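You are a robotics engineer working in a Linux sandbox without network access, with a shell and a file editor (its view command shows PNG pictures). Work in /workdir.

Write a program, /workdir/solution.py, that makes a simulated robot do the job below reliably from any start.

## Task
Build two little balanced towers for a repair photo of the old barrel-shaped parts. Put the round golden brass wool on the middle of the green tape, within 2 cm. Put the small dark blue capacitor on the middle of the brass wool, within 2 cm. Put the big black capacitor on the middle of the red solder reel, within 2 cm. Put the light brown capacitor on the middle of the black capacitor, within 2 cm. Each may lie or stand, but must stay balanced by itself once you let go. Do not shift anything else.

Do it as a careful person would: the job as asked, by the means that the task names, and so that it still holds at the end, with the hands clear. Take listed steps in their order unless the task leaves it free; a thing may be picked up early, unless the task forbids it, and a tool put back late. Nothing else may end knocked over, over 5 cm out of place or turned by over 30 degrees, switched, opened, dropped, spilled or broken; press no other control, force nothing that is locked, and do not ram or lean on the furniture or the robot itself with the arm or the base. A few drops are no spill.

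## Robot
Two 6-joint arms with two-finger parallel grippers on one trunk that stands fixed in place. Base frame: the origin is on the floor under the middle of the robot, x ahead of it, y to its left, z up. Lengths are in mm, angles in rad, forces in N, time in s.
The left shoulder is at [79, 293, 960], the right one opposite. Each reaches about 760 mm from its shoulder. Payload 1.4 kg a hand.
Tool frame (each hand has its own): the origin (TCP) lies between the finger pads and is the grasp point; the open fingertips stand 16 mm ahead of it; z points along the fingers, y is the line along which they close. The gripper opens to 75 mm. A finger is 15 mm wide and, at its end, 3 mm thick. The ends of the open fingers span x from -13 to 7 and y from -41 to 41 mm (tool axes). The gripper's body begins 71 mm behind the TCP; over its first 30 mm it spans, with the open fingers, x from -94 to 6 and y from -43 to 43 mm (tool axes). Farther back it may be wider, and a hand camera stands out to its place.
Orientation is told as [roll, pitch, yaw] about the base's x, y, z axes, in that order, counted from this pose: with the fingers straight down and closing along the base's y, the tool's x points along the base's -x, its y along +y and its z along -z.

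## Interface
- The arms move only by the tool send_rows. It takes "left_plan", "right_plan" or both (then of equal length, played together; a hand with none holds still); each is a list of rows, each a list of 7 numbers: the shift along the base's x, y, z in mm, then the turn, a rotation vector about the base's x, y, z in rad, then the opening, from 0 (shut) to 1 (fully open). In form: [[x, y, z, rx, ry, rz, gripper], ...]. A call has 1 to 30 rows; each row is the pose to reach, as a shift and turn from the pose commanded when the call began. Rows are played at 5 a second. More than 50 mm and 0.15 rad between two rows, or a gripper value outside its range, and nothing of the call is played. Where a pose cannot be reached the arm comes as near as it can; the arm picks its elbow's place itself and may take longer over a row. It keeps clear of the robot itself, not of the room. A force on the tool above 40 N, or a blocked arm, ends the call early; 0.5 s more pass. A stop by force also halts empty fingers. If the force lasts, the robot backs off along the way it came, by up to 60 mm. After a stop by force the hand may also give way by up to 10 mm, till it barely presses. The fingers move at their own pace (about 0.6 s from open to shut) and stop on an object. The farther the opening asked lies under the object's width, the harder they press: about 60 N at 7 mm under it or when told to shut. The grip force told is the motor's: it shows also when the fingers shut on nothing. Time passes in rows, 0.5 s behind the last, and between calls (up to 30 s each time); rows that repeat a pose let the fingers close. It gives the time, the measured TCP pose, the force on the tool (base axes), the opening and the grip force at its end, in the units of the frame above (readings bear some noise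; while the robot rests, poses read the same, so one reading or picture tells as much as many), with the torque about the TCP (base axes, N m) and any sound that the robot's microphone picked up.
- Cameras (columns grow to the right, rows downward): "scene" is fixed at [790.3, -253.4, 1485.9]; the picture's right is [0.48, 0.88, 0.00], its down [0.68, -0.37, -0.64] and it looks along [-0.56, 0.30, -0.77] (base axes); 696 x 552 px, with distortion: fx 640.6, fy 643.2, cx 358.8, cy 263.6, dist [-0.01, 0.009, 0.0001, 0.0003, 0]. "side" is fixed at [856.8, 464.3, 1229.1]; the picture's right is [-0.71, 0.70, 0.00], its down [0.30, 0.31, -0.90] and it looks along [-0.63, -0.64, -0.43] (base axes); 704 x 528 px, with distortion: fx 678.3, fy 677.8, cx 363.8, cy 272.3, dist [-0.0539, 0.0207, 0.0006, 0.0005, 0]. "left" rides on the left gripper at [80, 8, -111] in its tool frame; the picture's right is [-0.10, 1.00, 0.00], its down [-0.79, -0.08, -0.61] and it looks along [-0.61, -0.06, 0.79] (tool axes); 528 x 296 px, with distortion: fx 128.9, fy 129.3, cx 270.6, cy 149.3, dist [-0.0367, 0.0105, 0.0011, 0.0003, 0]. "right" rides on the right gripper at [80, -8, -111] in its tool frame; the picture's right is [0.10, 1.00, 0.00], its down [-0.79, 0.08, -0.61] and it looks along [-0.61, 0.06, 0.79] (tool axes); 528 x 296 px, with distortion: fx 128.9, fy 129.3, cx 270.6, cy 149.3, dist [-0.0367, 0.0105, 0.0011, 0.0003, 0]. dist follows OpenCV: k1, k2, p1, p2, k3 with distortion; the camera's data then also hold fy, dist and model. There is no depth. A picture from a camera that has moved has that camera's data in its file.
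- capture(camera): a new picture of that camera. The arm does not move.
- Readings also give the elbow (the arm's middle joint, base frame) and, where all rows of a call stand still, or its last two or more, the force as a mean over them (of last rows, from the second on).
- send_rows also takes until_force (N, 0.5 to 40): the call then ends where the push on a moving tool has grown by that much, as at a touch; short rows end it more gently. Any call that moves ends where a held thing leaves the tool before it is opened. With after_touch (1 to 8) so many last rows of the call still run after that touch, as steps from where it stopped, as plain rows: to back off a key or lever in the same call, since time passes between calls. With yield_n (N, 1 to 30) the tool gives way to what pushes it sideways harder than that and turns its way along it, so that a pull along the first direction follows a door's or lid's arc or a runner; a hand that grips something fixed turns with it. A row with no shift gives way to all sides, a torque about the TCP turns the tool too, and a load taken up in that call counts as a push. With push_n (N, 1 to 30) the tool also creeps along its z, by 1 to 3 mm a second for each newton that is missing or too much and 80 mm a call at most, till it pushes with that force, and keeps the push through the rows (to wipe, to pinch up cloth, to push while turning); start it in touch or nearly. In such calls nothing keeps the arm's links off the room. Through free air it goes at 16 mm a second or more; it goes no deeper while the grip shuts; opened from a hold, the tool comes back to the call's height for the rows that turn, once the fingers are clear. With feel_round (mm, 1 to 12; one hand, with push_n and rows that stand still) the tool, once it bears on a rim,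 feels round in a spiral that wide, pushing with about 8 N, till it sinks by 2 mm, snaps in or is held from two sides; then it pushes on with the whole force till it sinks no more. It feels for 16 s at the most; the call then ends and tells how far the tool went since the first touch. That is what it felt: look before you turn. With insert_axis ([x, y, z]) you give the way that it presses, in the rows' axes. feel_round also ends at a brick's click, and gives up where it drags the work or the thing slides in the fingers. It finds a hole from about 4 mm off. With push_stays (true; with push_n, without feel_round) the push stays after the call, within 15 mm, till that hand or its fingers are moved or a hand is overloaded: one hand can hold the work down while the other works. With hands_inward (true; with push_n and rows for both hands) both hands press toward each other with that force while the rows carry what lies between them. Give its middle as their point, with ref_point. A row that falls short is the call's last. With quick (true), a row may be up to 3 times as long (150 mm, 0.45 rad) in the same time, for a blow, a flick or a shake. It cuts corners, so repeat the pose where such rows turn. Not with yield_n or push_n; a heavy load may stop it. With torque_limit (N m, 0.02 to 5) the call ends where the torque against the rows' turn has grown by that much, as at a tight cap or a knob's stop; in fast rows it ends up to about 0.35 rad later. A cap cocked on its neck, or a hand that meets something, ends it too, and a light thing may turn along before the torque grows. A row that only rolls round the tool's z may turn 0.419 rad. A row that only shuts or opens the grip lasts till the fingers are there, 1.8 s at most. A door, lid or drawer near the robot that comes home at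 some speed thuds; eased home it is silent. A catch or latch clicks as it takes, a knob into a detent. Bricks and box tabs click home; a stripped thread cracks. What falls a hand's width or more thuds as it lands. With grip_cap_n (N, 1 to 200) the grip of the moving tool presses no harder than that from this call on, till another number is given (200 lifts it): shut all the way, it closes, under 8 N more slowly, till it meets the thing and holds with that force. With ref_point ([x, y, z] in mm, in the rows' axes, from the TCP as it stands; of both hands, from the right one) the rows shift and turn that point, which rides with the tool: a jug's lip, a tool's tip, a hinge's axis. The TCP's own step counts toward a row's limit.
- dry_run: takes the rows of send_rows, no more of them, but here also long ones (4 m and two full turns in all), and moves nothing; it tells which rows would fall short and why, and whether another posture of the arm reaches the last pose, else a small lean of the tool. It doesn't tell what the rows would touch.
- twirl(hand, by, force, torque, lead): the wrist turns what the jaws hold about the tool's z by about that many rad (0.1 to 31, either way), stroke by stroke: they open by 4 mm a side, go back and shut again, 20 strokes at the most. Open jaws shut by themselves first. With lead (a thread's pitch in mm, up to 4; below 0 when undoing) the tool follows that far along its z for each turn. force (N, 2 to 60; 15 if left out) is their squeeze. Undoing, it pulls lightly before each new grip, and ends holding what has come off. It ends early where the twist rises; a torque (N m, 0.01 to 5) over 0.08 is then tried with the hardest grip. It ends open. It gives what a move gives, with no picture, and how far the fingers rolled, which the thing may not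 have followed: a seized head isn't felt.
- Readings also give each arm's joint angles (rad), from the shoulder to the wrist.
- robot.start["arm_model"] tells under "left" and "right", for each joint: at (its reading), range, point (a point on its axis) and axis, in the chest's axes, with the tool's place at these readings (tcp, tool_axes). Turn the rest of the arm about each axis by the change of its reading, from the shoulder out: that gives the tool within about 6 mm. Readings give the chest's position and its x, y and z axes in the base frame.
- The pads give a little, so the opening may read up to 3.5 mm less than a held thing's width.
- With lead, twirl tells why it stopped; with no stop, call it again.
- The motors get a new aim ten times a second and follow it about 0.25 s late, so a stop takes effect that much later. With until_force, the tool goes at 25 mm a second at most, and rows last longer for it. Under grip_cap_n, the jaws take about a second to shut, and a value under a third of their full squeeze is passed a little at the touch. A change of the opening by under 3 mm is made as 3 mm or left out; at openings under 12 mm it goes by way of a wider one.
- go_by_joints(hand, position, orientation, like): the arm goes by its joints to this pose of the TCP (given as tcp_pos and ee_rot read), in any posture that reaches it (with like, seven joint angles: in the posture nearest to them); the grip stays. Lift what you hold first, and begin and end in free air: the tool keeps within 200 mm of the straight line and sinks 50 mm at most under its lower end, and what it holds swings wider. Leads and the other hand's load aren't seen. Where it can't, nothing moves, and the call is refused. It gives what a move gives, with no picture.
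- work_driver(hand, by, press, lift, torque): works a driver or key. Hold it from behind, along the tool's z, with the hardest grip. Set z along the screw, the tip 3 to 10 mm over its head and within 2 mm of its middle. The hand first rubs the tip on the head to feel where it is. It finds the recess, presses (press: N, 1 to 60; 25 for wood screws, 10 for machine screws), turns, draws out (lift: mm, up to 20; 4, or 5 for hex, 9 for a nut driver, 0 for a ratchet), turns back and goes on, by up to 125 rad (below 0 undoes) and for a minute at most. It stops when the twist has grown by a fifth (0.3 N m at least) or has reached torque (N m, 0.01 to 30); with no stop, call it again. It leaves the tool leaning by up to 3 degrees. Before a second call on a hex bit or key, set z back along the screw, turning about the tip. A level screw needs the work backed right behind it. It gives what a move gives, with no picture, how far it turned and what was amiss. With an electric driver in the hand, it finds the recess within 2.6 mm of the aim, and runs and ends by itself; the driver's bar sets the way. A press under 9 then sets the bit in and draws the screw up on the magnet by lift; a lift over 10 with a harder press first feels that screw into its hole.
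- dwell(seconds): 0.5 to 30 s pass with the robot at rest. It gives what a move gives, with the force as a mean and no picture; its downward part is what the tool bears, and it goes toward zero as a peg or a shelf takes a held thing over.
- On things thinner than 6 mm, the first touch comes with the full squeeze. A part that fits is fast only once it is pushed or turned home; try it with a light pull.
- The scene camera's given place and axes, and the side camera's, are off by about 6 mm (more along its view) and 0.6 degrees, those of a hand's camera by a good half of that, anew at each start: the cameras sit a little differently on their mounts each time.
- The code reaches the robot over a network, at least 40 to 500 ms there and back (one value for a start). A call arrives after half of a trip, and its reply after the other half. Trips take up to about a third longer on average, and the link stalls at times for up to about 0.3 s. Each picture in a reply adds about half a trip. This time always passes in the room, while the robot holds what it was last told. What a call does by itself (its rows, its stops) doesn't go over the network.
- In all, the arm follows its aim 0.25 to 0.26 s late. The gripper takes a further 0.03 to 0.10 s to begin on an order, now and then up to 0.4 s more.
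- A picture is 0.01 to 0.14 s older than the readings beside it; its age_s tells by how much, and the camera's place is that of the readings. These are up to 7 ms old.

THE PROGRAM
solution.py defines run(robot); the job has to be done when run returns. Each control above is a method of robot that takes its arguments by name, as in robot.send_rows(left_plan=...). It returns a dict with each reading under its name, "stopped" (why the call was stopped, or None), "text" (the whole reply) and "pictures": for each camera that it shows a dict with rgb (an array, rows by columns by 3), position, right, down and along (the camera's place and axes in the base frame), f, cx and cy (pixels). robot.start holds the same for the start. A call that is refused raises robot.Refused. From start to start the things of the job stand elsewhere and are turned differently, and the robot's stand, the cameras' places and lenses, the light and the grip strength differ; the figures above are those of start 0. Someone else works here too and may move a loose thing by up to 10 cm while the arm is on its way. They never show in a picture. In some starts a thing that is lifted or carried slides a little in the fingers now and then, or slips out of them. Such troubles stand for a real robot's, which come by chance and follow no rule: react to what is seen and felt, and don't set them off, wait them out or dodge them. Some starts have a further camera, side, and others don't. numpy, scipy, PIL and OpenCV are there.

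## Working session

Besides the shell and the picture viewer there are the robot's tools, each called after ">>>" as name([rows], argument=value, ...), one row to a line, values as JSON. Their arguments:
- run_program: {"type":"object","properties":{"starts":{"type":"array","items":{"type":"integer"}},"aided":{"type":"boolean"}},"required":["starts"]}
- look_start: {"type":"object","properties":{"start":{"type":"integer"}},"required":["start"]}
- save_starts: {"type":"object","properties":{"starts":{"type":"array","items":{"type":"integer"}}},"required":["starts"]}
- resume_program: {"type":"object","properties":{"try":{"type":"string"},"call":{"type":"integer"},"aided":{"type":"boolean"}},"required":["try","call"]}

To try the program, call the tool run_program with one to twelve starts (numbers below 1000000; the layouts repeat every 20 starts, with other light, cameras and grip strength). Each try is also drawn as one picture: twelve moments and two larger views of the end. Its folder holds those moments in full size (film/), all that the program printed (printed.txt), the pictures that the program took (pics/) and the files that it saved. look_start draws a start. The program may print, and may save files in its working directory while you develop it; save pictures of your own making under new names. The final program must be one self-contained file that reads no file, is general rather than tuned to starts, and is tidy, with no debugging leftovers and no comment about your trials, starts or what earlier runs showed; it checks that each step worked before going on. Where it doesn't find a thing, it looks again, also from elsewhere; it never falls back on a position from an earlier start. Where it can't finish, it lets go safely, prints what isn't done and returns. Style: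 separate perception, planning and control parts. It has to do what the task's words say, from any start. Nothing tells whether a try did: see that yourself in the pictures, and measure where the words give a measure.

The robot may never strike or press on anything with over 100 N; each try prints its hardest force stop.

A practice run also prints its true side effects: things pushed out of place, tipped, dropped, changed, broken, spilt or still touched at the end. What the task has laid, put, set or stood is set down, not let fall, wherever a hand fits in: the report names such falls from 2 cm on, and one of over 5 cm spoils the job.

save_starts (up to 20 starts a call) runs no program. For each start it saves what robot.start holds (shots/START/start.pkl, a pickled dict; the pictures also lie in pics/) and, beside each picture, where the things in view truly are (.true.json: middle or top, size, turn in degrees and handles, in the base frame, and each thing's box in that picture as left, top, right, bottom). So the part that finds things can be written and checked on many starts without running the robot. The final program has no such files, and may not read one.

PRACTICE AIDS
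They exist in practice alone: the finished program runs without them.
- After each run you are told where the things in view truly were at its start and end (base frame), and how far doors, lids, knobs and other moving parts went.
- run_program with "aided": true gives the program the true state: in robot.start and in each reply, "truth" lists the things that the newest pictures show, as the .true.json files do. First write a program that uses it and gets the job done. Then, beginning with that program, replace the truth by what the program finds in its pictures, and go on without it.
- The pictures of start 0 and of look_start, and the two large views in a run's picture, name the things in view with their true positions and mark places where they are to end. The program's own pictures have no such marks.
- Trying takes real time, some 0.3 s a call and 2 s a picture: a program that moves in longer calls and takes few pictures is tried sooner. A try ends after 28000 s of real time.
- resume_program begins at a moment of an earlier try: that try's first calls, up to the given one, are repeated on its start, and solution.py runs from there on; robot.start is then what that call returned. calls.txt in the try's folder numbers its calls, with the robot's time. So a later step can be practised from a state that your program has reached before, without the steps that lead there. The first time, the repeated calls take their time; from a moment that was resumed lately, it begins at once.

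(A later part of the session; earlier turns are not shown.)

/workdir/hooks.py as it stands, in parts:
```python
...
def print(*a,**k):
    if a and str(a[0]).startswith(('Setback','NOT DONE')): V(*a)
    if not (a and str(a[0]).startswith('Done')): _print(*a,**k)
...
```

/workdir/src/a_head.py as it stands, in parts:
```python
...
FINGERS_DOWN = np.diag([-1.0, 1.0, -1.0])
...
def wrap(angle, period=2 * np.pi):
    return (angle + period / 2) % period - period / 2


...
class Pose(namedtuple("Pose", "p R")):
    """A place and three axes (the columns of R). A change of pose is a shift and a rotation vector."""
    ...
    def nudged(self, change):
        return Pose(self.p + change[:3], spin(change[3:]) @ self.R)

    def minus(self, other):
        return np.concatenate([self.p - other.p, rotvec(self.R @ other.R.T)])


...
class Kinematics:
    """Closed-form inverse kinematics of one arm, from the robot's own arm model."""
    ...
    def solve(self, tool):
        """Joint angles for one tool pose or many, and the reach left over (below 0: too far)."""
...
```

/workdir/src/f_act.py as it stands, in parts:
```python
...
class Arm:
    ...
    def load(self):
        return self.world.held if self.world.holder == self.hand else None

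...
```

>>> run_program(starts=[20,33,34], aided=true)

```text
start 20: the program ran to its end; ended at 444 s after 223 calls; force stops 0; side effects: none; picture: runs/021_start20/film.png
truly, at the start (base frame, mm): brass wool middle [407.0, -119.0, 794.0], turned -109.0 degrees; insulating tape middle [498.0, -146.0, 789.0], turned 173.0 degrees; dark blue capacitor middle [461.0, 140.0, 788.0], turned 165.0 degrees; big black capacitor middle [396.0, 77.0, 791.0], turned 25.0 degrees; reel of solder wire middle [510.0, -25.0, 794.0], turned 8.0 degrees; bulged brown capacitor middle [514.0, 119.0, 789.0], turned 108.0 degrees; white penlight cell middle [648.0, 18.0, 787.0], turned -138.0 degrees; green penlight cell middle [640.0, 80.0, 787.0], turned -66.0 degrees; green timing board middle [680.0, -160.0, 785.0], turned -90.0 degrees; cement resistor middle [650.0, -270.0, 784.0], turned -20.0 degrees; pliers middle [647.0, 261.0, 788.0], turned -106.0 degrees
truly, at the end (base frame, mm): brass wool middle [497.0, -147.0, 813.0], turned -110.0 degrees; insulating tape middle [498.0, -146.0, 789.0], turned 173.0 degrees; dark blue capacitor middle [498.0, -148.0, 836.0], turned 130.0 degrees; big black capacitor middle [503.0, -33.0, 819.0], turned -41.0 degrees; reel of solder wire middle [510.0, -25.0, 794.0], turned 7.0 degrees; bulged brown capacitor middle [505.0, -34.0, 839.0], turned 139.0 degrees; dusting brush middle [637.0, 490.0, 788.0], turned -89.0 degrees
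truly, parts that move: test socket switch turns from -12 (shut) to 12 (open) degrees: 12 at the start, 12 to 12 on the way, 12 at the end; soldering station switch turns from -12 (shut) to 12 (open) degrees: -12 at the start, -12 to -12 on the way, -12 at the end; desk fan speed dial turns from 0 (shut) to 120 (open) degrees: 0 at the start, 0 to 0 on the way, 0 at the end; flux remover spray trigger turns from 0 (shut) to 20 (open) degrees: -0 at the start, -0 to -0 on the way, -0 at the end
INJECT slip wool [ 470.1 -146.8  863.2] call 20
   let go wool  held [-5.   0.  11.6] call 20
Setback: the brass wool slipped out of the fingers.
   recover wool scene True [ 432.8 -124.5  791.4] None roll -8 true [ 431.  -122.   791.7]
INJECT slip blue [468.5 106.  842. ] call 72
   let go blue  held [-2.7 -0.  13.1] call 72
Setback: the dark blue capacitor slipped out of the fingers.
   recover blue scene True [463.  138.9 787.5] None roll -0 true [459.4 138.5 788. ]
INJECT slip black [489.1 -22.9 871.6] call 128
   let go black  held [ 1.5 -0.   9.1] call 128
Setback: the big black capacitor slipped out of the fingers.
   recover black scene True [469.5   1.7 790.7] None roll -0 true [468.8   0.2 791. ]
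INJECT slip brown [504.7  50.  853. ] call 183
   let go brown  held [-0.5  0.  11.3] call 183
Setback: the light brown capacitor slipped out of the fingers.
   recover brown scene True [513.5 101.5 788.6] None roll 0 true [512. 104. 789.]

start 33: the program ran to its end; ended at 728 s after 344 calls; force stops 0; side effects: none; picture: runs/021_start33/film.png
truly, at the start (base frame, mm): brass wool middle [389.0, -91.0, 794.0], turned 77.0 degrees; insulating tape middle [571.0, -207.0, 789.0], turned -125.0 degrees; dark blue capacitor middle [494.0, 83.0, 788.0], turned -155.0 degrees; big black capacitor middle [432.0, 93.0, 791.0], turned 20.0 degrees; reel of solder wire middle [575.0, 0.0, 794.0], turned -91.0 degrees; bulged brown capacitor middle [365.0, 23.0, 789.0], turned -87.0 degrees; pliers middle [647.0, 211.0, 788.0], turned -106.0 degrees; white penlight cell middle [648.0, -32.0, 787.0], turned -138.0 degrees; green penlight cell middle [640.0, 30.0, 787.0], turned -66.0 degrees; green timing board middle [680.0, -210.0, 785.0], turned -90.0 degrees; cement resistor middle [650.0, -320.0, 784.0], turned -20.0 degrees
truly, at the end (base frame, mm): brass wool middle [568.0, -209.0, 813.0], turned 57.0 degrees; insulating tape middle [571.0, -207.0, 789.0], turned -125.0 degrees; dark blue capacitor middle [570.0, -211.0, 836.0], turned -170.0 degrees; big black capacitor middle [562.0, 13.0, 819.0], turned -29.0 degrees; reel of solder wire middle [575.0, -1.0, 794.0], turned -90.0 degrees; bulged brown capacitor middle [418.0, 9.0, 789.0], turned -71.0 degrees; dusting brush middle [637.0, 440.0, 788.0], turned -89.0 degrees; sponge middle [610.0, 640.0, 796.0]; cement resistor middle [650.0, -320.0, 784.0], turned -20.0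 degrees
truly, parts that move: soldering station switch turns from -12 (shut) to 12 (open) degrees: -12 at the start, -12 to -12 on the way, -12 at the end; flux remover spray trigger turns from 0 (shut) to 20 (open) degrees: -0 at the start, -0 to -0 on the way, -0 at the end; desk fan speed dial turns from 0 (shut) to 120 (open) degrees: 0 at the start, 0 to 0 on the way, 0 at the end; temperature dial turns from -120 (shut) to 120 (open) degrees: -120 at the start, -120 to -120 on the way, -120 at the end
  after survey {'reel': (None, True, '[567.7  10.6 794. ]', 0, 'err 14'), 'brown': (None, True, '[365.  23. 789.]', 0, 'err 18'), 'black': (None, True, '[433.9  93.7 791. ]', 0, 'err 17'), 'blue': (None, True, '[492.5  82.3 788. ]', 0, 'err 16')}
INJECT slip wool [ 531.8 -174.   868. ] call 22
   let go wool  held [-3.2  0.  13.9] call 22
Setback: the brass wool slipped out of the fingers.
   recover wool scene True [ 494.  -137.3  793.4] None roll -156 true [ 496.  -142.   791.7]
INJECT slip blue [ 550.5 -148.8  883.7] call 82
   let go blue  held [-1.3 -0.  11.9] call 82
Setback: the dark blue capacitor slipped out of the fingers.
   recover blue scene True [549.2 -88.1 790.9] None roll 0 true [549.4 -93.4 788. ]
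INJECT slip black [486.   63.7 846.8] call 143
   let go black  held [ 0.1 -0.   7.8] call 143
Setback: the big black capacitor slipped out of the fingers.
   recover black scene True [440.1  97.8 792.7] None roll -45 true [447.9  85.5 791. ]
Setback: the fingers do not get round the light brown capacitor.
Setback: the fingers do not get round the light brown capacitor.
Setback: the fingers do not get round the light brown capacitor.
Setback: the fingers do not get round the light brown capacitor.
Setback: the fingers do not get round the light brown capacitor.
Setback: the fingers do not get round the light brown capacitor.
INJECT slip brown [459.4  24.2 879.2] call 339
   let go brown  held [-1.  0. 19.] call 339
Setback: the light brown capacitor slipped out of the fingers.
   recover brown scene True [415.8  16.2 788.9] None roll -0 true [418.   9. 789.]
NOT DONE: the light brown capacitor on the middle of the big black capacitor.

start 34: the program ran to its end; ended at 643 s after 244 calls; force stops 0; side effects: none; picture: runs/021_start34/film.png
truly, at the start (base frame, mm): brass wool middle [450.0, 81.0, 794.0], turned -10.0 degrees; insulating tape middle [506.0, -53.0, 789.0], turned -1.0 degrees; dark blue capacitor middle [413.0, 26.0, 788.0], turned 178.0 degrees; big black capacitor middle [372.0, 218.0, 791.0], turned -174.0 degrees; reel of solder wire middle [548.0, 88.0, 794.0], turned 80.0 degrees; bulged brown capacitor middle [378.0, 78.0, 789.0], turned -12.0 degrees; pliers middle [647.0, 311.0, 788.0], turned -106.0 degrees; green penlight cell middle [640.0, 130.0, 787.0], turned -66.0 degrees; white penlight cell middle [648.0, 68.0, 787.0], turned -138.0 degrees
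truly, at the end (base frame, mm): brass wool middle [511.0, -57.0, 813.0], turned -23.0 degrees; insulating tape middle [510.0, -54.0, 789.0], turned -1.0 degrees; dark blue capacitor middle [509.0, -55.0, 836.0], turned 142.0 degrees; big black capacitor middle [550.0, 80.0, 819.0], turned -20.0 degrees; reel of solder wire middle [548.0, 88.0, 794.0], turned 80.0 degrees; bulged brown capacitor middle [555.0, 78.0, 839.0], turned -19.0 degrees; spare cord plug middle [525.0, -704.0, 787.0], turned -90.0 degrees; dusting brush middle [637.0, 540.0, 788.0], turned -89.0 degrees; brass spring middle [407.0, -802.0, 805.0], turned 118.0 degrees; rosin stick middle [436.0, -799.0, 808.0], turned -92.0 degrees; pliers middle [647.0, 311.0, 788.0], turned -106.0 degrees
truly, parts that move: test socket switch turns from -12 (shut) to 12 (open) degrees: 12 at the start, 12 to 12 on the way, 12 at the end; desk fan speed dial turns from 0 (shut) to 120 (open) degrees: 0 at the start, 0 to 0 on the way, 0 at the end; flux remover spray trigger turns from 0 (shut) to 20 (open) degrees: -0 at the start, -0 to -0 on the way, -0 at the end; soldering station switch turns from -12 (shut) to 12 (open) degrees: -12 at the start, -12 to -12 on the way, -12 at the end; desk fan vanes turns from 0 (shut) to 180 (open) degrees: 0 at the start, 0 to 0 on the way, 0 at the end
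Setback: the brass wool does not lie as it did.
   recover wool scene True [475.1 147.6 793.6] None roll -126 true [476.  141.  791.7]
INJECT slip wool [488.5  74.4 876.8] call 25
   let go wool  held [-4.5 -0.  15.1] call 25
Setback: the brass wool slipped out of the fingers.
   recover wool scene True [495.4 124.3 793.2] None roll -162 true [495.  121.  791.7]
INJECT slip blue [493.7 -56.5 898.5] call 79
   let go blue  held [-1.4  0.  10.3] call 79
Setback: the dark blue capacitor slipped out of the fingers.
   recover blue scene True [476.3 -33.3 808.3] tape roll 0 true [468.4 -25.6 788. ]
  after survey {'blue': ('tape', True, '[468.4 -25.6 788. ]', 0, 'err 23')}
Setback: the dark blue capacitor does not lie as it did.
   recover blue scene True [469.3 -23.1 789. ] None roll -0 true [468.4 -25.6 788. ]
INJECT slip black [542.9  79.4 865.4] call 139
   let go black  held [ 1.9 -0.   7.8] call 139
Setback: the big black capacitor slipped out of the fingers.
   recover black scene True [451.9 114.1 791.4] None roll -0 true [450.8 116.8 791. ]
   recover black scene False
   recover black side True [549.4  81.1 819.9] reel roll -0 true [551.9  79.3 819. ]
INJECT slip brown [497.8  75.3 878.1] call 199
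   let go brown  held [-0.6  0.  10.8] call 199
Setback: the light brown capacitor slipped out of the fingers.
   recover brown scene True [441.9  72.2 789.7] None roll 0 true [443.  70. 789.]
```

```bash
cd /workdir && n=$(grep -n "PLAN brown" runs/021_start33/verb.txt | head -1 | cut -d: -f1); tail -n +$n runs/021_start33/verb.txt | grep -v "^      [a-z]* *sc" | cut -c1-190 | head -48; grep "grasp off\|PLAN" runs/021_start33/verb.txt | cut -c1-150
```

```text
PLAN brown black ('left', 'cost 0.9 lean 30 head -87', 'black') call 186
#186 l 20 [ 100.1 -334.1 -144.9] [  -9.   -30.5 -109.1] -> [372.5 107.4 867.2] F [-2.3, 1.4, 0.7] w 35.5 
#187 l 2 [-13.6 -37.9 -13.3] [ -2.4  -0.5 -10.3] -> [357.5  71.1 853.2] F [0.2, 0.0, 0.5] w 35.5 
#188 capture left
      quality brown None 0.69 [0.88, 0.17, 0.06, -0.67, 0.0, 5.92]
#189 l 3 [  5.7 -12.2   1. ] [-2.6  4.7 -1.5] -> [363.   53.8 854.1] F [-2.8, 1.6, -0.7] w 35.5 
      asked [  6.1 -14.8   0. ] miss [ 2.5 -0.7  0.9] deg [-0.3  0.2 -0.6] borne 4.9
#190 capture left
   seen ['black', 'brown', 'reel', 'tape', 'wool'] err [-4.  -1.5  0.9  1.1 -3.4  1.1] 
#191 l 2 [ 4.2 -8.2  1.6] [ 0.2 -0.9  1.8] -> [369.1  47.1 857. ] F [1.9, 0.6, 0.0] w 35.5 
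      asked [ 1.8 -7.6  0. ] miss [-0.6  4.3  2.9] deg [-0.4  0.2  0.1] borne 6.0
#192 l 2 [-1.2 -2.3 13.6] [-1.1 -1.7 -0. ] -> [368.   43.6 865.1] F [3.4, -0.9, -1.2] w 35.5 
      asked [-4.3 -0.3  0. ] miss [3.4 3.  8.1] deg [-0.7 -0.8 -0.2] borne 0.5
#193 l 6 [ -4.    3.2 -53.4] [1.5 1.2 0.2] -> [363.9  46.4 821.4] F [-1.9, 1.2, 1.7] w 35.5 
      asked [ -3.2   2.6 -49.7] miss [-0.2 -0.9  6. ] deg [-0.4 -0.8  0.3] borne 10.4
#194 capture left
   seen ['black', 'brown', 'reel', 'tape', 'wool'] err [-2.4  1.1  1.4  0.9 -3.   0.8] 
#195 l 3 [  4.  -15.2   2.6] [-0.3 -0.5 -0. ] -> [367.2  32.9 818.9] F [-3.2, 3.6, 0.3] w 35.5 
      asked [  0.8 -13.2   0. ] miss [ 0.5  2.4 -2.5] deg [ 0.1  0.2 -0.2] borne 5.2
#196 l 2 [-0.2 -2.1 12.7] [-1.  -1.5 -0. ] -> [367.2  29.5 826.4] F [3.7, -1.9, -1.2] w 35.5 
      asked [-3.  -0.2  0. ] miss [3.4 2.8 7.5] deg [-0.5 -1.2 -0.1] borne -0.1
#197 l 4 [ -1.6   5.8 -20.7] [1.2 1.4 0.7] -> [367.1  32.2 816.1] F [-0.8, 0.0, 0.9] w 35.5 
      asked [ -3.    3.7 -19.8] miss [1.2 2.8 9.5] deg [-0.6 -0.6  0.2] borne 10.4
#198 l 2 [ 1.4 -3.2 13.9] [-1.2 -1.7 -0. ] -> [366.6  31.5 820.3] F [3.4, -1.0, -1.8] w 35.5 
      asked [-2.8 -0.2  0. ] miss [0.7 2.3 4.2] deg [-0.5 -0.7  0.1] borne 0.7
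#199 l 3 [ 5.7 -3.5 -8. ] [ 0.4 -0.2 -1.1] -> [372.2  29.2 817.7] F [-1.0, 0.3, 0.2] w 35.5 
      asked [ -2.4   1.7 -13.7] miss [ 4.5  7.7 11.1] deg [-1.2 -2.3 -0.3] borne 6.1
#200 l 2 [-8.7  0.9  9.1] [ 0.1  2.4 -0. ] -> [361.8  32.1 818.1] F [-0.5, -0.5, -1.7] w 35.5 
      asked [-8.  4.  0.] miss [ 1.  -2.5  0.4] deg [-0.   0.5 -0.6] borne -2.4
#201 l 4 [ 5.7  2.8 -6.9] [-0.2 -0.4 -0.2] -> [368.3  31.2 819.8] F [-1.6, -0.7, 1.2] w 35.5 
      asked [ 2.5  0.2 -7.2] miss [1.3 4.  8.9] deg [-0.9 -1.  -0.2] borne 6.1
#202 l 4 [-6.3  1.6 -9.9] [0.3 0.4 0.1] -> [365.2  33.1 812.9] F [-0.8, 0.1, 1.9] w 35.5 
      asked [-4.  -0.3 -7.8] miss [-2.1  1.   0.9] deg [0. 0. 0.] borne 9.2
#203 l 4 [-1.5  0.3 -5.8] [0.1 0.1 0. ] -> [363.9  33.3 806.9] F [0.4, 0.4, 0.8] w 35.5 
      asked [-1.  -0.1 -5.4] miss [-0.3 -0.3 -0.6] deg [-0.   0.1 -0.1] borne 9.0
#204 l 1 [0. 0. 9.] [0. 0. 0.] -> [360.3  36.  806.4] F [1.5, -1.3, -1.6] w 35.5 
   grasp off [ 3.   3.7 -8.8] borne -0.4
Setback: the fingers do not get round the light brown capacitor.
#205 l 5 [ 1.6 -1.1 42.2] [-0.6 -0.8 -0. ] -> [360.9  35.5 846. ] F [-1.1, 0.1, -3.0] w 35.5 
      asked [ 0.  0. 30.] miss [0.5 0.6 9.6] deg [-0.5 -0.6  0. ] borne -3.2
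#206 l 5 [-0.6  0.4 39.6] [-0.3 -0.5 -0. ] -> [362.   34.9 885.8] F [-1.6, 1.3, -2.4] w 35.5 
      asked [ 0.  0. 30.] miss [0.7 1.1 9.8] deg [-0.3 -0.3  0. ] borne -3.1
#207 l 20 [-63.9 389.5 104.1] [ 17.1  28.7 108.7] -> [299.7 420.6 992.3] F [-1.1, -1.2, -2.8] w 35.5 
#208 l 2 [-25.4  18.5   9.6] [-1.3  2.3 10.2] -> [ 275.   440.4 1002.2] F [3.3, 2.0, -0.6] w 35.5 
#209 capture scene
   seen ['black', 'blue', 'brown', 'reel', 'tape', 'wool'] 
SURVEY {'tape': '[-0.8  5.4  0.5]', 'reel': '[-1.7  5.9  1.1]', 'wool': '[1.  4.2 0.6]', 'brown': '[-2.6  7.5  0.7]', 'black': '[-2.4  5.8  0.4]', 'blue': '[0.6 4.8 1. ]'} bench 780.6
PLAN brown black ('left', 'cost 1.0 lean 30 head -87', 'black') call 210
PLAN wool tape ('right', 'cost 0.1 lean 20 head 30', 'tape') call 6
   grasp off [ 2.6  0.3 -0.9] borne -1.6
PLAN wool tape ('right', 'cost 0.1 lean 20 head 20', 'tape') call 24
   grasp off [ 4.1  0.1 -0.9] borne 0.9
PLAN blue wool ('right', 'cost 0.8 lean 30 head 24', 'wool') call 60
   grasp off [0.6 0.  0.7] borne 0.3
PLAN blue wool ('right', 'cost 0.1 lean 20 head 15', 'wool') call 84
   grasp off [1.  0.3 0.8] borne 0.3
PLAN black reel ('left', 'cost 2.2 lean 30 head 21', 'reel') call 127
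   grasp off [-0.8 -0.9  0.7] borne 0.1
PLAN black reel ('left', 'cost 2.1 lean 30 head 16', 'reel') call 145
   grasp off [ 1.8 -0.7 -0.2] borne 0.2
PLAN brown black ('left', 'cost 0.9 lean 30 head -87', 'black') call 186
   grasp off [ 3.   3.7 -8.8] borne -0.4
PLAN brown black ('left', 'cost 1.0 lean 30 head -87', 'black') call 210
   grasp off [  6.6   4.8 -10.7] borne -0.3
PLAN brown black ('left', 'cost 1.0 lean 30 head -87', 'black') call 231
   grasp off [ 4.3  2.2 -8.6] borne -0.2
PLAN brown black ('left', 'cost 1.0 lean 30 head -87', 'black') call 253
   grasp off [ 3.7  5.5 -8.3] borne -0.7
PLAN brown black ('left', 'cost 1.0 lean 30 head -87', 'black') call 279
   grasp off [ 9.6  1.3 -6.9] borne -0.1
PLAN brown black ('left', 'cost 1.0 lean 30 head -87', 'black') call 299
   grasp off [ 1.5  3.2 -9.4] borne -0.4
PLAN brown black ('left', 'cost 1.0 lean 30 head -87', 'black') call 316
   grasp off [ 4.4  2.2 -6.7] borne 0.5
```

```bash
cd /workdir && ls runs/021_start33 | head; sed -n 185,190p runs/021_start33/calls.txt | cut -c1-300; cat t_lag.py | head -30; sed -n '/^#143 /,/^#187 /p' runs/021_start33/verb.txt | grep "^#\|asked" | grep -v capture | cut -c1-150 | sed -n '1,4p;30,75p'
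```

```text
calls.txt
film
film.png
log.pkl
pics
printed.txt
solution.py
verb.txt
185 406.6 s capture
186 409.6 s send_rows
187 414.0 s send_rows
188 414.4 s capture
189 422.9 s send_rows
190 424.3 s send_rows
import sys,glob,pickle; sys.path.insert(0,'src')
from a_head import *
np.set_printoptions(precision=1,suppress=True,linewidth=200)
ALL=[]
for d in sorted(glob.glob('runs/01[12]_*')):
    L,EV=pickle.load(open(d+'/log.pkl','rb')); st=L[0][2]
    for h in HANDS:
        K=Kinematics(st['arm_model'][h],np.array(st['chest position']))
        rd=lambda r:Pose(np.array(r[h+'_tcp_pos'],float),Rot.from_euler('xyz',r[h+'_ee_rot']).as_matrix()@FINGERS_DOWN)
        c=rd(st); q0=K.solve(c)[0]; c0=q0; rows=[]
        for i,(k,kw,r) in enumerate(L):
            if k!='send_rows' or h+'_plan' not in kw: continue
            ch=np.array(kw[h+'_plan'][-1][:6]); prev=c.nudged(np.array(kw[h+'_plan'][-2][:6])) if len(kw[h+'_plan'])>1 else c
            c=c.nudged(ch); q=K.solve(rd(r))[0]; cq=K.solve(c)[0]
            rows.append(np.r_[i,wrap(cq-c0),wrap(q-q0),wrap(cq-q),wrap(cq-K.solve(prev)[0]),r[h+'_wrist_force'][2]]); q0,c0=q,cq
        a=np.array(rows); dc,dq,lag,last=[a[:,1+6*j:7+6*j]*1000 for j in range(4)]
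        out=[]
        for j in range(6):
            p=(dq[:,j]>25)&(last[:,j]>3); m=(dq[:,j]<-25)&(last[:,j]<-3)
            out.append('%5.1f/%5.1f(%.1f)'%((np.median(lag[p,j])+np.median(lag[m,j]))/2,(np.median(lag[p,j])-np.median(lag[m,j]))/2,np.std(np.r_[lag[p,j]-np.median(lag[p,j]),lag[m,j]-np.median(lag[m,j])])) if p.any() and m.any() else '        -       ')
        print(d[5:],h[0],*out); ALL.append((d,h,a))
pickle.dump(ALL,open('v/lag.pkl','wb'))
#143 l 15 [-213.6  380.8  148.3] [-9.4 29.6 35.9] -> [271.4 446.1 988.3] F [-0.1, -0.3, -1.8] w 40.0 
#145 l 13 [ 135.  -358.2 -137.1] [ 15.4 -29.  -17.9] -> [405.5  88.5 853. ] F [-4.7, 5.3, 1.2] w 40.0 
#147 l 5 [ 15.6  -4.5 -26.4] [-1.3  2.4 -2.3] -> [421.6  82.4 829.3] F [1.9, -2.4, 0.1] w 40.0 
      asked [ 15.3  -5.7 -26. ] miss [ 0.7 -0.6  2.3] deg [-0.3 -0.2 -0.2] borne -2.3
#166 l 4 [ 15.5  -0.4 -18.3] [-0.1 -0.2 -0. ] -> [560.2  24.7 844.5] F [-11.5, 5.8, -0.9] w 21.6 
      asked [ 14.5   0.1 -18.7] miss [-3.6  3.2  1.1] deg [0.3 0.1 0.3] borne -0.1
#167 l 2 [ 6.  -4.4  0.1] [-2.2 -0.7 -0.1] -> [568.1  19.1 846.7] F [-6.8, 3.5, -1.0] w 21.6 
      asked [ 1.5 -4.6 -1.1] miss [6.  2.3 3.3] deg [-0.6 -1.   0.1] borne 2.4
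#168 l 2 [-7.1  1.3  8.9] [-0.1 -1.   0.3] -> [559.6  22.4 838.7] F [12.7, -6.1, -0.1] w 21.6 
      asked [-6.4  1.1 -3.3] miss [-3.   0.9 -4.7] deg [0.3 0.4 0.3] borne -16.9
#169 l 2 [ 0.2 -0.8 -6.3] [0.6 1.  0.1] -> [562.5  19.8 845.4] F [-10.5, 5.5, -0.9] w 21.6 
      asked [ 2.1 -2.2  4.7] miss [0.8 0.1 2. ] deg [-0.4 -0.4 -0. ] borne -2.9
#171 l 3 [-1.  -1.8  1.8] [-0.7 -1.4  0.1] -> [560.1  21.3 835. ] F [1.0, -0.5, 0.2] w 21.6 
      asked [ -2.5  -1.2 -10.2] miss [-1.2  2.4 -0.2] deg [0.2 0.  0.2] borne -16.7
#172 l 2 [-1.9 -1.1 -1.6] [0.2 0.1 0.1] -> [559.6  20.9 835. ] F [5.8, -3.9, -1.2] w 21.6 
      asked [-1.2 -2.1  0. ] miss [-0.2  1.8  0. ] deg [-0.1 -0.2  0. ] borne -15.3
#173 l 2 [-1.3 -1.4 -8.5] [0.4 0.8 0. ] -> [558.9  18.9 835.3] F [-5.2, 4.1, -0.3] w 21.6 
      asked [ 0.4 -2.3  0. ] miss [-1.1 -0.3  0.3] deg [ 0.3 -0.2 -0.1] borne -6.5
#175 l 4 [ -2.3   1.3 -10.7] [0.2 0.4 0. ] -> [558.4  19.2 831.1] F [-5.7, 2.2, 1.8] w 21.6 
      asked [ 0.   0.  -3.8] miss [-0.6  0.  -0.4] deg [-0.1  0.1  0.2] borne -0.4
#176 l 4 [-3.3  1.8 -9. ] [0.3 0.6 0. ] -> [555.4  19.7 823. ] F [2.7, 0.5, 1.8] w 21.6 
      asked [ 0.   0.  -2.3] miss [-2.9 -1.  -5.8] deg [0.3 0.4 0. ] borne -0.2
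#177 l 4 [-2.8  1.5 -8. ] [0.3 0.5 0. ] -> [555.8  19.3 822.3] F [4.3, -2.0, 5.1] w 21.4 
      asked [ 0.  0. -2.] miss [ 0.5 -0.2  1.3] deg [-0.1 -0.3  0. ] borne 7.1
#178 l 1 [0.  0.  7.1] [0. 0. 0.] -> [556.1  19.5 822.6] F [1.2, -1.1, 1.5] w 21.4 
#180 l 3 [0. 0. 0.] [0. 0. 0.] -> [556.3  20.7 822.6] F [-0.8, 1.4, 0.1] w 39.4 
#181 l 5 [ 3.9 -2.1 55.6] [-0.9 -1.6 -0. ] -> [554.5  21.8 857.6] F [6.2, -3.9, -2.3] w 39.4 
      asked [ 0.  0. 38.] miss [-2.1  0.1 -3. ] deg [0.2 0.5 0.1] borne -16.6
#183 l 1 [ 0.  0. 12.] [0. 0. 0.] -> [553.7  21.3 870. ] F [4.6, -3.3, -1.4] w 39.4 
#184 l 17 [-282.5  419.2  127.7] [-2.2 31.8 62.1] -> [ 273.7  439.2 1009.2] F [3.6, 1.2, 1.1] w 39.4 
#186 l 20 [ 100.1 -334.1 -144.9] [  -9.   -30.5 -109.1] -> [372.5 107.4 867.2] F [-2.3, 1.4, 0.7] w 35.5 
#187 l 2 [-13.6 -37.9 -13.3] [ -2.4  -0.5 -10.3] -> [357.5  71.1 853.2] F [0.2, 0.0, 0.5] w 35.5 
```

```bash
cd /workdir && cat > t_lag3.py <<'E'
import sys,glob,pickle; sys.path.insert(0,'src')
from a_head import *
np.set_printoptions(precision=0,suppress=True,linewidth=200)
d,h,a,b=sys.argv[1],sys.argv[2],int(sys.argv[3]),int(sys.argv[4])
L,EV=pickle.load(open(d+'/log.pkl','rb')); st=L[0][2]
K=Kinematics(st['arm_model'][h],np.array(st['chest position']))
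rd=lambda r:Pose(np.array(r[h+'_tcp_pos'],float),Rot.from_euler('xyz',r[h+'_ee_rot']).as_matrix()@FINGERS_DOWN)
c=rd(st); q0=K.solve(c)[0]
for i,(k,kw,r) in enumerate(L):
    if k!='send_rows' or h+'_plan' not in kw: continue
    c=c.nudged(np.array(kw[h+'_plan'][-1][:6]))
    if r['stopped']: c=rd(r)
    q=K.solve(rd(r))[0]; cq=K.solve(c)[0]
    if a<=i<=b: print(i,'moved',1000*wrap(q-q0),'lag',1000*wrap(cq-q),'cart',c.p-rd(r).p,np.round(np.degrees(c.minus(rd(r))[3:]),1).tolist(),'F',np.array(r[h+'_wrist_force']))
    q0=q
E
python3 t_lag3.py runs/021_start33 left 127 146; echo; python3 t_lag3.py runs/021_start33 left 183 208
```

```text
127 moved [1260.  303.  218. -807.  428.  957.] lag [ 4. -1.  4. -2.  8. 10.] cart [-1. -0. -0.] [0.1, -0.3, 0.4] F [-3.  4.  2.]
129 moved [-40. 106. -53. -20. -45. -30.] lag [ -6.  11.  -6.  -8. -11.  -7.] cart [ 2. -1. -3.] [-0.4, 0.3, -0.2] F [-3.  2.  1.]
131 moved [-28.  42.   7. -60. -12. -32.] lag [-3. 13.  6. -5. -4. -1.] cart [-2.  2. -6.] [0.3, 0.8, 0.0] F [-0. -2.  2.]
133 moved [-21.  42. -27. -17.  -8. -20.] lag [ -2.   5.   1. -13.  -4.  -5.] cart [ 2. -1. -2.] [-0.3, -0.2, -0.2] F [-6.  3.  1.]
134 moved [ -1.  12.  -1. -15.  -3.  -4.] lag [-0.  6. 12. -8. -1. -1.] cart [-3.  2. -5.] [0.3, 0.5, -0.0] F [-1. -0.  1.]
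135 moved [-0. -0. 13. -8. -0. -2.] lag [ -5.   2.  10. -11.  -2.  -5.] cart [-0.  3. -3.] [0.0, 0.2, 0.0] F [-0. -1.  1.]
136 moved [ -0.   3.   6. -12.   1.   0.] lag [-5. 14.  6. -6. -4. -5.] cart [-2.  3. -7.] [0.4, 0.9, -0.1] F [-3.  2.  3.]
137 moved [-0.  0.  0. -0. -0. -0.] lag [ -5.  18.   9. -12.  -4.  -5.] cart [-3.  3. -9.] [0.4, 0.9, -0.1] F [-4.  0.  4.]
138 moved [ 0. -0. -0.  0.  0.  0.] lag [-5. 13.  7. -4. -4. -5.] cart [-3.  3. -7.] [0.4, 0.9, -0.1] F [-4.  1.  4.]
139 moved [-2. -0.  0. -3. -3.  0.] lag [-2. 13.  7. -1. -1. -5.] cart [-4.  3. -7.] [0.7, 1.0, -0.2] F [-1. -1.  3.]
141 moved [ -1. -54. -43. 103.  -2.  -1.] lag [ -1. -16.  -8.   3.   1.  -4.] cart [ 4. -1.  8.] [-0.5, -1.0, -0.1] F [-1.  0. -3.]
142 moved [ -28.  121. -293.   22. -145. -416.] lag [  27. -137.  285.  -18.  146.  411.] cart [-55.  32. -17.] [0.2, 0.6, 22.5] F [-4.  3.  0.]
143 moved [-1151.  -498.   147.   853.  -225.  -456.] lag [-148.  -88.  144.  -60.  182.  200.] cart [-54.  31. -10.] [9.5, 6.3, 19.0] F [-0. -0. -2.]
145 moved [1241.  250.  213. -853.  401.  850.] lag [  41. -103.  191.   97.   94.  469.] cart [-53.  30. -12.] [-0.6, -0.8, 22.5] F [-5.  5.  1.]

183 moved [  2. -10. -31.  38.   1.   1.] lag [  30. -288.  513. -203.  183.  380.] cart [-54.  29.  -1.] [-1.1, 0.4, 22.3] F [ 5. -3. -1.]
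184 moved [-1107.  -851.   714.   651.    -7.    12.] lag [-161.  -90.  151.  -49.  171.  186.] cart [-57.  30. -13.] [7.7, 6.4, 19.6] F [4. 1. 1.]
186 moved [1084.  156.  394. -882. -304. -812.] lag [  41. -232.  358. -227.  154.  409.] cart [-56.  28. -16.] [0.0, 0.3, 21.9] F [-2.  1.  1.]
187 moved [ 84.  52.  -1. -41. -62. -90.] lag [  59. -223.  368. -274.  155.  440.] cart [-54.  26. -15.] [-0.1, 0.9, 22.1] F [0. 0. 0.]
189 moved [  -6.   84. -118.   78.  -86.  -13.] lag [  37. -233.  392. -286.  142.  436.] cart [-54.  31. -15.] [1.7, 2.4, 22.1] F [-3.  2. -1.]
191 moved [  8.  11. -26. -11.  10.  39.] lag [  53. -234.  401. -294.  165.  446.] cart [-56.  30. -16.] [1.8, 1.9, 22.3] F [2. 1. 0.]
192 moved [  8. -24.   4.  -2.  -1.   6.] lag [  54. -265.  409. -288.  172.  448.] cart [-56.  31. -11.] [1.0, 1.4, 22.5] F [ 3. -1. -1.]
193 moved [   6.   65.   97. -161.   16.   11.] lag [  53. -185.  388. -316.  167.  441.] cart [-56.  31. -20.] [1.9, 2.2, 22.3] F [-2.  1.  2.]
195 moved [ 24.  39. -50.   5.   6.  22.] lag [  61. -201.  395. -320.  176.  449.] cart [-55.  30. -15.] [1.4, 1.6, 22.5] F [-3.  4.  0.]
196 moved [  9. -24.   7.  -8.   6.   6.] lag [  59. -227.  400. -308.  175.  449.] cart [-55.  31. -10.] [0.4, 1.6, 22.6] F [ 4. -2. -1.]
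197 moved [ -5.  24.   6. -17.   2.   5.] lag [  54. -189.  408. -335.  175.  445.] cart [-57.  34. -20.] [1.5, 1.9, 22.7] F [-1.  0.  1.]
198 moved [  2. -19.  15. -13.   1.   5.] lag [  58. -221.  402. -317.  178.  445.] cart [-55.  31. -11.] [0.4, 1.3, 22.6] F [ 3. -1. -2.]
199 moved [ -1.  17. -14. -10.   4. -17.] lag [  58. -191.  391. -321.  171.  440.] cart [-55.  30. -16.] [0.6, 2.0, 22.2] F [-1.  0.  0.]
200 moved [  4.   1. -12.  61. -11.   5.] lag [  55. -222.  388. -306.  161.  448.] cart [-53.  28.  -8.] [0.6, 1.4, 22.4] F [-0. -0. -2.]
201 moved [ -9.   1.  -5. -15.  -6. -13.] lag [  46. -197.  395. -321.  158.  440.] cart [-54.  32. -16.] [1.0, 2.3, 22.4] F [-2. -1.  1.]
202 moved [  1.   3.  28. -31.   0.   1.] lag [  54. -184.  397. -329.  163.  449.] cart [-57.  32. -19.] [1.4, 2.6, 22.5] F [-1.  0.  2.]
203 moved [  1.  11.  12. -21.  -1.   0.] lag [  56. -179.  396. -333.  165.  451.] cart [-57.  32. -19.] [1.5, 2.6, 22.6] F [0. 0. 1.]
204 moved [-0. -1.  1. 19.  1. -1.] lag [  56. -206.  385. -314.  164.  451.] cart [-54.  29.  -9.] [1.0, 1.6, 22.6] F [ 2. -1. -2.]
205 moved [ -0. -86. -48. 121.  -1.   1.] lag [  56. -242.  379. -277.  166.  450.] cart [-53.  28.  -7.] [0.6, 1.6, 22.5] F [-1.  0. -3.]
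206 moved [ -1. -62. -82. 137.  -1.   0.] lag [  58. -274.  391. -259.  168.  450.] cart [-54.  29.  -7.] [0.5, 1.5, 22.5] F [-2.  1. -2.]
207 moved [-1097.  -261.  -136.   669.   408.   773.] lag [-151. -119.  163.  -51.  173.  208.] cart [-56.  33.  -9.] [8.3, 4.2, 21.1] F [-1. -1. -3.]
208 moved [-119.   -6.  -27.   72.    7.   59.] lag [-163.  -89.  134.  -41.  176.  196.] cart [-57.  32. -10.] [7.8, 6.1, 20.7] F [ 3.  2. -1.]
```

```bash
cd /workdir && python3 t_lag3.py runs/021_start33 left 147 184 | sed 's/lag \[[^]]*\]//'; sed -n '/^#147 /,/^#166 /p' runs/021_start33/verb.txt | grep "^#\|asked" | grep -v capture | cut -c1-120 | tail -12
```

```text
147 moved [-29.  95. -47. -58. -55. -58.]  cart [-54.  32. -15.] [0.2, 0.4, 22.5] F [ 2. -2.  0.]
149 moved [-22.  39.  26. -68.  -7. -25.]  cart [-55.  33. -20.] [0.7, 1.0, 22.4] F [-4.  1.  2.]
150 moved [ -1.  22. -25.  17.   0.  -0.]  cart [-54.  32. -17.] [0.7, 0.5, 22.3] F [-7.  4.  0.]
151 moved [-0.  6. -4. -1. -2. -2.]  cart [-54.  31. -16.] [0.9, 0.6, 22.5] F [-4.  2. -0.]
152 moved [  2.  -7. -30.  35.  -0.   3.]  cart [-52.  29.  -6.] [-0.3, -0.8, 22.4] F [-1. -1. -4.]
153 moved [ -3.  -1.  31. -26.  -0.  -8.]  cart [-55.  34. -15.] [0.8, 0.3, 22.6] F [ 2. -2.  0.]
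154 moved [  4.   4. -12.  13.   2.   2.]  cart [-54.  32. -16.] [0.8, 0.2, 22.6] F [-5.  4.  1.]
156 moved [-13.  29. -12. -47.   4.  -8.]  cart [-52.  33. -16.] [0.2, -0.3, 22.5] F [-4.  3.  1.]
157 moved [ -1.   4.  11. -11.   1.  -2.]  cart [-55.  35. -19.] [0.7, 0.1, 22.5] F [-2.  0.  1.]
158 moved [ 5.  9.  0. -8.  4.  1.]  cart [-53.  30. -16.] [-0.1, -0.3, 22.7] F [-3.  3.  1.]
159 moved [ -0.  -0.  12. -17.  -1.  -1.]  cart [-58.  33. -20.] [0.8, 0.7, 22.7] F [ 2. -1.  3.]
160 moved [ 1. -0. -0.  1.  0.  1.]  cart [-58.  34. -17.] [0.8, 0.7, 22.7] F [ 2. -0.  2.]
161 moved [-0. -0. -2.  9. -0.  4.]  cart [-56.  33. -17.] [0.7, 0.4, 22.5] F [1. 0. 1.]
163 moved [ -2. -71. -36. 104.  -0.  -1.]  cart [-52.  29.  -7.] [-0.4, -0.7, 22.4] F [ 0.  0. -2.]
164 moved [ -52.  408. -839.  273. -351. -763.]  cart [-54.  36. -16.] [0.1, 0.6, 22.5] F [-11.   5.  -2.]
166 moved [-18.  71. -65.  -2.  -2. -13.]  cart [-51.  31. -17.] [-0.4, 0.3, 22.2] F [-12.   6.  -1.]
167 moved [ -7.  15. -27. -20. -31.   0.]  cart [-53.  32. -19.] [-0.6, 1.4, 22.5] F [-7.  4. -1.]
168 moved [  3. -43. 112. -61.   4.   6.]  cart [-52.  30.  -2.] [-1.1, -0.0, 22.5] F [13. -6. -0.]
169 moved [  1.   5. -34.  18.  -2.   2.]  cart [-54.  32. -15.] [-0.0, 1.3, 22.6] F [-10.   6.  -1.]
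171 moved [  1.  -8.  55. -46.   6.   3.]  cart [-53.  29.  -3.] [-1.2, 0.1, 22.5] F [ 1. -0.  0.]
172 moved [  1.  -7.  14. -11.   1.   1.]  cart [-54.  28.  -5.] [-0.9, 0.4, 22.6] F [ 6. -4. -1.]
173 moved [ 6.  2. -5.  3.  7.  1.]  cart [-55.  29. -13.] [-0.6, 1.1, 22.7] F [-5.  4. -0.]
175 moved [ -1.   0.  17. -17.  -1.   4.]  cart [-57.  30. -20.] [-0.2, 1.4, 22.5] F [-6.  2.  2.]
176 moved [  2.   3.  25. -18.   2.   2.]  cart [-57.  31. -21.] [0.0, 1.5, 22.5] F [3. 0. 2.]
177 moved [  0.  -2.   9. -11.   0.   0.]  cart [-60.  33. -28.] [0.5, 2.2, 22.5] F [ 4. -2.  5.]
178 moved [-1.  1. -2.  2. -0. -1.]  cart [-61.  33. -21.] [0.5, 2.2, 22.5] F [ 1. -1.  2.]
180 moved [-0. -1.  2.  0.  6. -2.]  cart [-61.  32. -21.] [0.1, 2.2, 22.4] F [-1.  1.  0.]
181 moved [ -1. -27. -92. 128.  -1.   1.]  cart [-55.  28.  -1.] [-1.1, 0.3, 22.3] F [ 6. -4. -2.]
183 moved [  2. -10. -31.  38.   1.   1.]  cart [-54.  29.  -1.] [-1.1, 0.4, 22.3] F [ 5. -3. -1.]
184 moved [-1107.  -851.   714.   651.    -7.    12.]  cart [-57.  30. -13.] [7.7, 6.4, 19.6] F [4. 1. 1.]
#157 l 4 [-4.5  2.9 -7. ] [0.4 0.7 0. ] -> [439.2  89.7 798.7] F [-1.8, 0.1, 0.6] w 40.0 
      asked [-0.   0.  -3.2] miss [-1.   1.9 -0.7] deg [ 0.2  0.2 -0. ] borne 2.2
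#158 l 4 [ 2.5 -6.1  0.5] [-0.5 -0.5  0.1] -> [438.8  88.1 795.5] F [-3.2, 3.2, 1.4] w 40.0 
      asked [ 0.5 -1.8 -2. ] miss [-0.8  0.4 -1.2] deg [ 0.2 -0.1 -0.2] borne -1.4
#159 l 4 [-5.5  3.6 -6.5] [0.5 0.8 0. ] -> [438.4  88.4 793.3] F [2.1, -0.7, 2.8] w 40.0 
      asked [ 0. -0. -2.] miss [-0.3  0.4 -0.2] deg [-0.2 -0.2 -0. ] borne 2.9
#160 l 1 [0.  0.  2.9] [0. 0. 0.] -> [438.3  88.2 793.5] F [1.5, -0.5, 1.6] w 40.0 
#161 l 3 [0. 0. 0.] [0. 0. 0.] -> [437.2  88.9 793.6] F [0.6, 0.2, 1.2] w 21.6 
#163 l 5 [ 4.  -2.6 44.1] [-0.9 -1.5 -0. ] -> [436.8  90.2 827.3] F [0.0, 0.1, -2.0] w 21.6 
      asked [ 0.  0. 30.] miss [-0.1  1.4  3.7] deg [-0.1 -0.1  0.1] borne -10.1
#164 l 8 [108.9 -62.9  25.5] [ -0.5  -0.1 -44.4] -> [547.3  20.  862.1] F [-10.7, 5.2, -2.4] w 21.6 
#166 l 4 [ 15.5  -0.4 -18.3] [-0.1 -0.2 -0. ] -> [560.2  24.7 844.5] F [-11.5, 5.8, -0.9] w 21.6 
```

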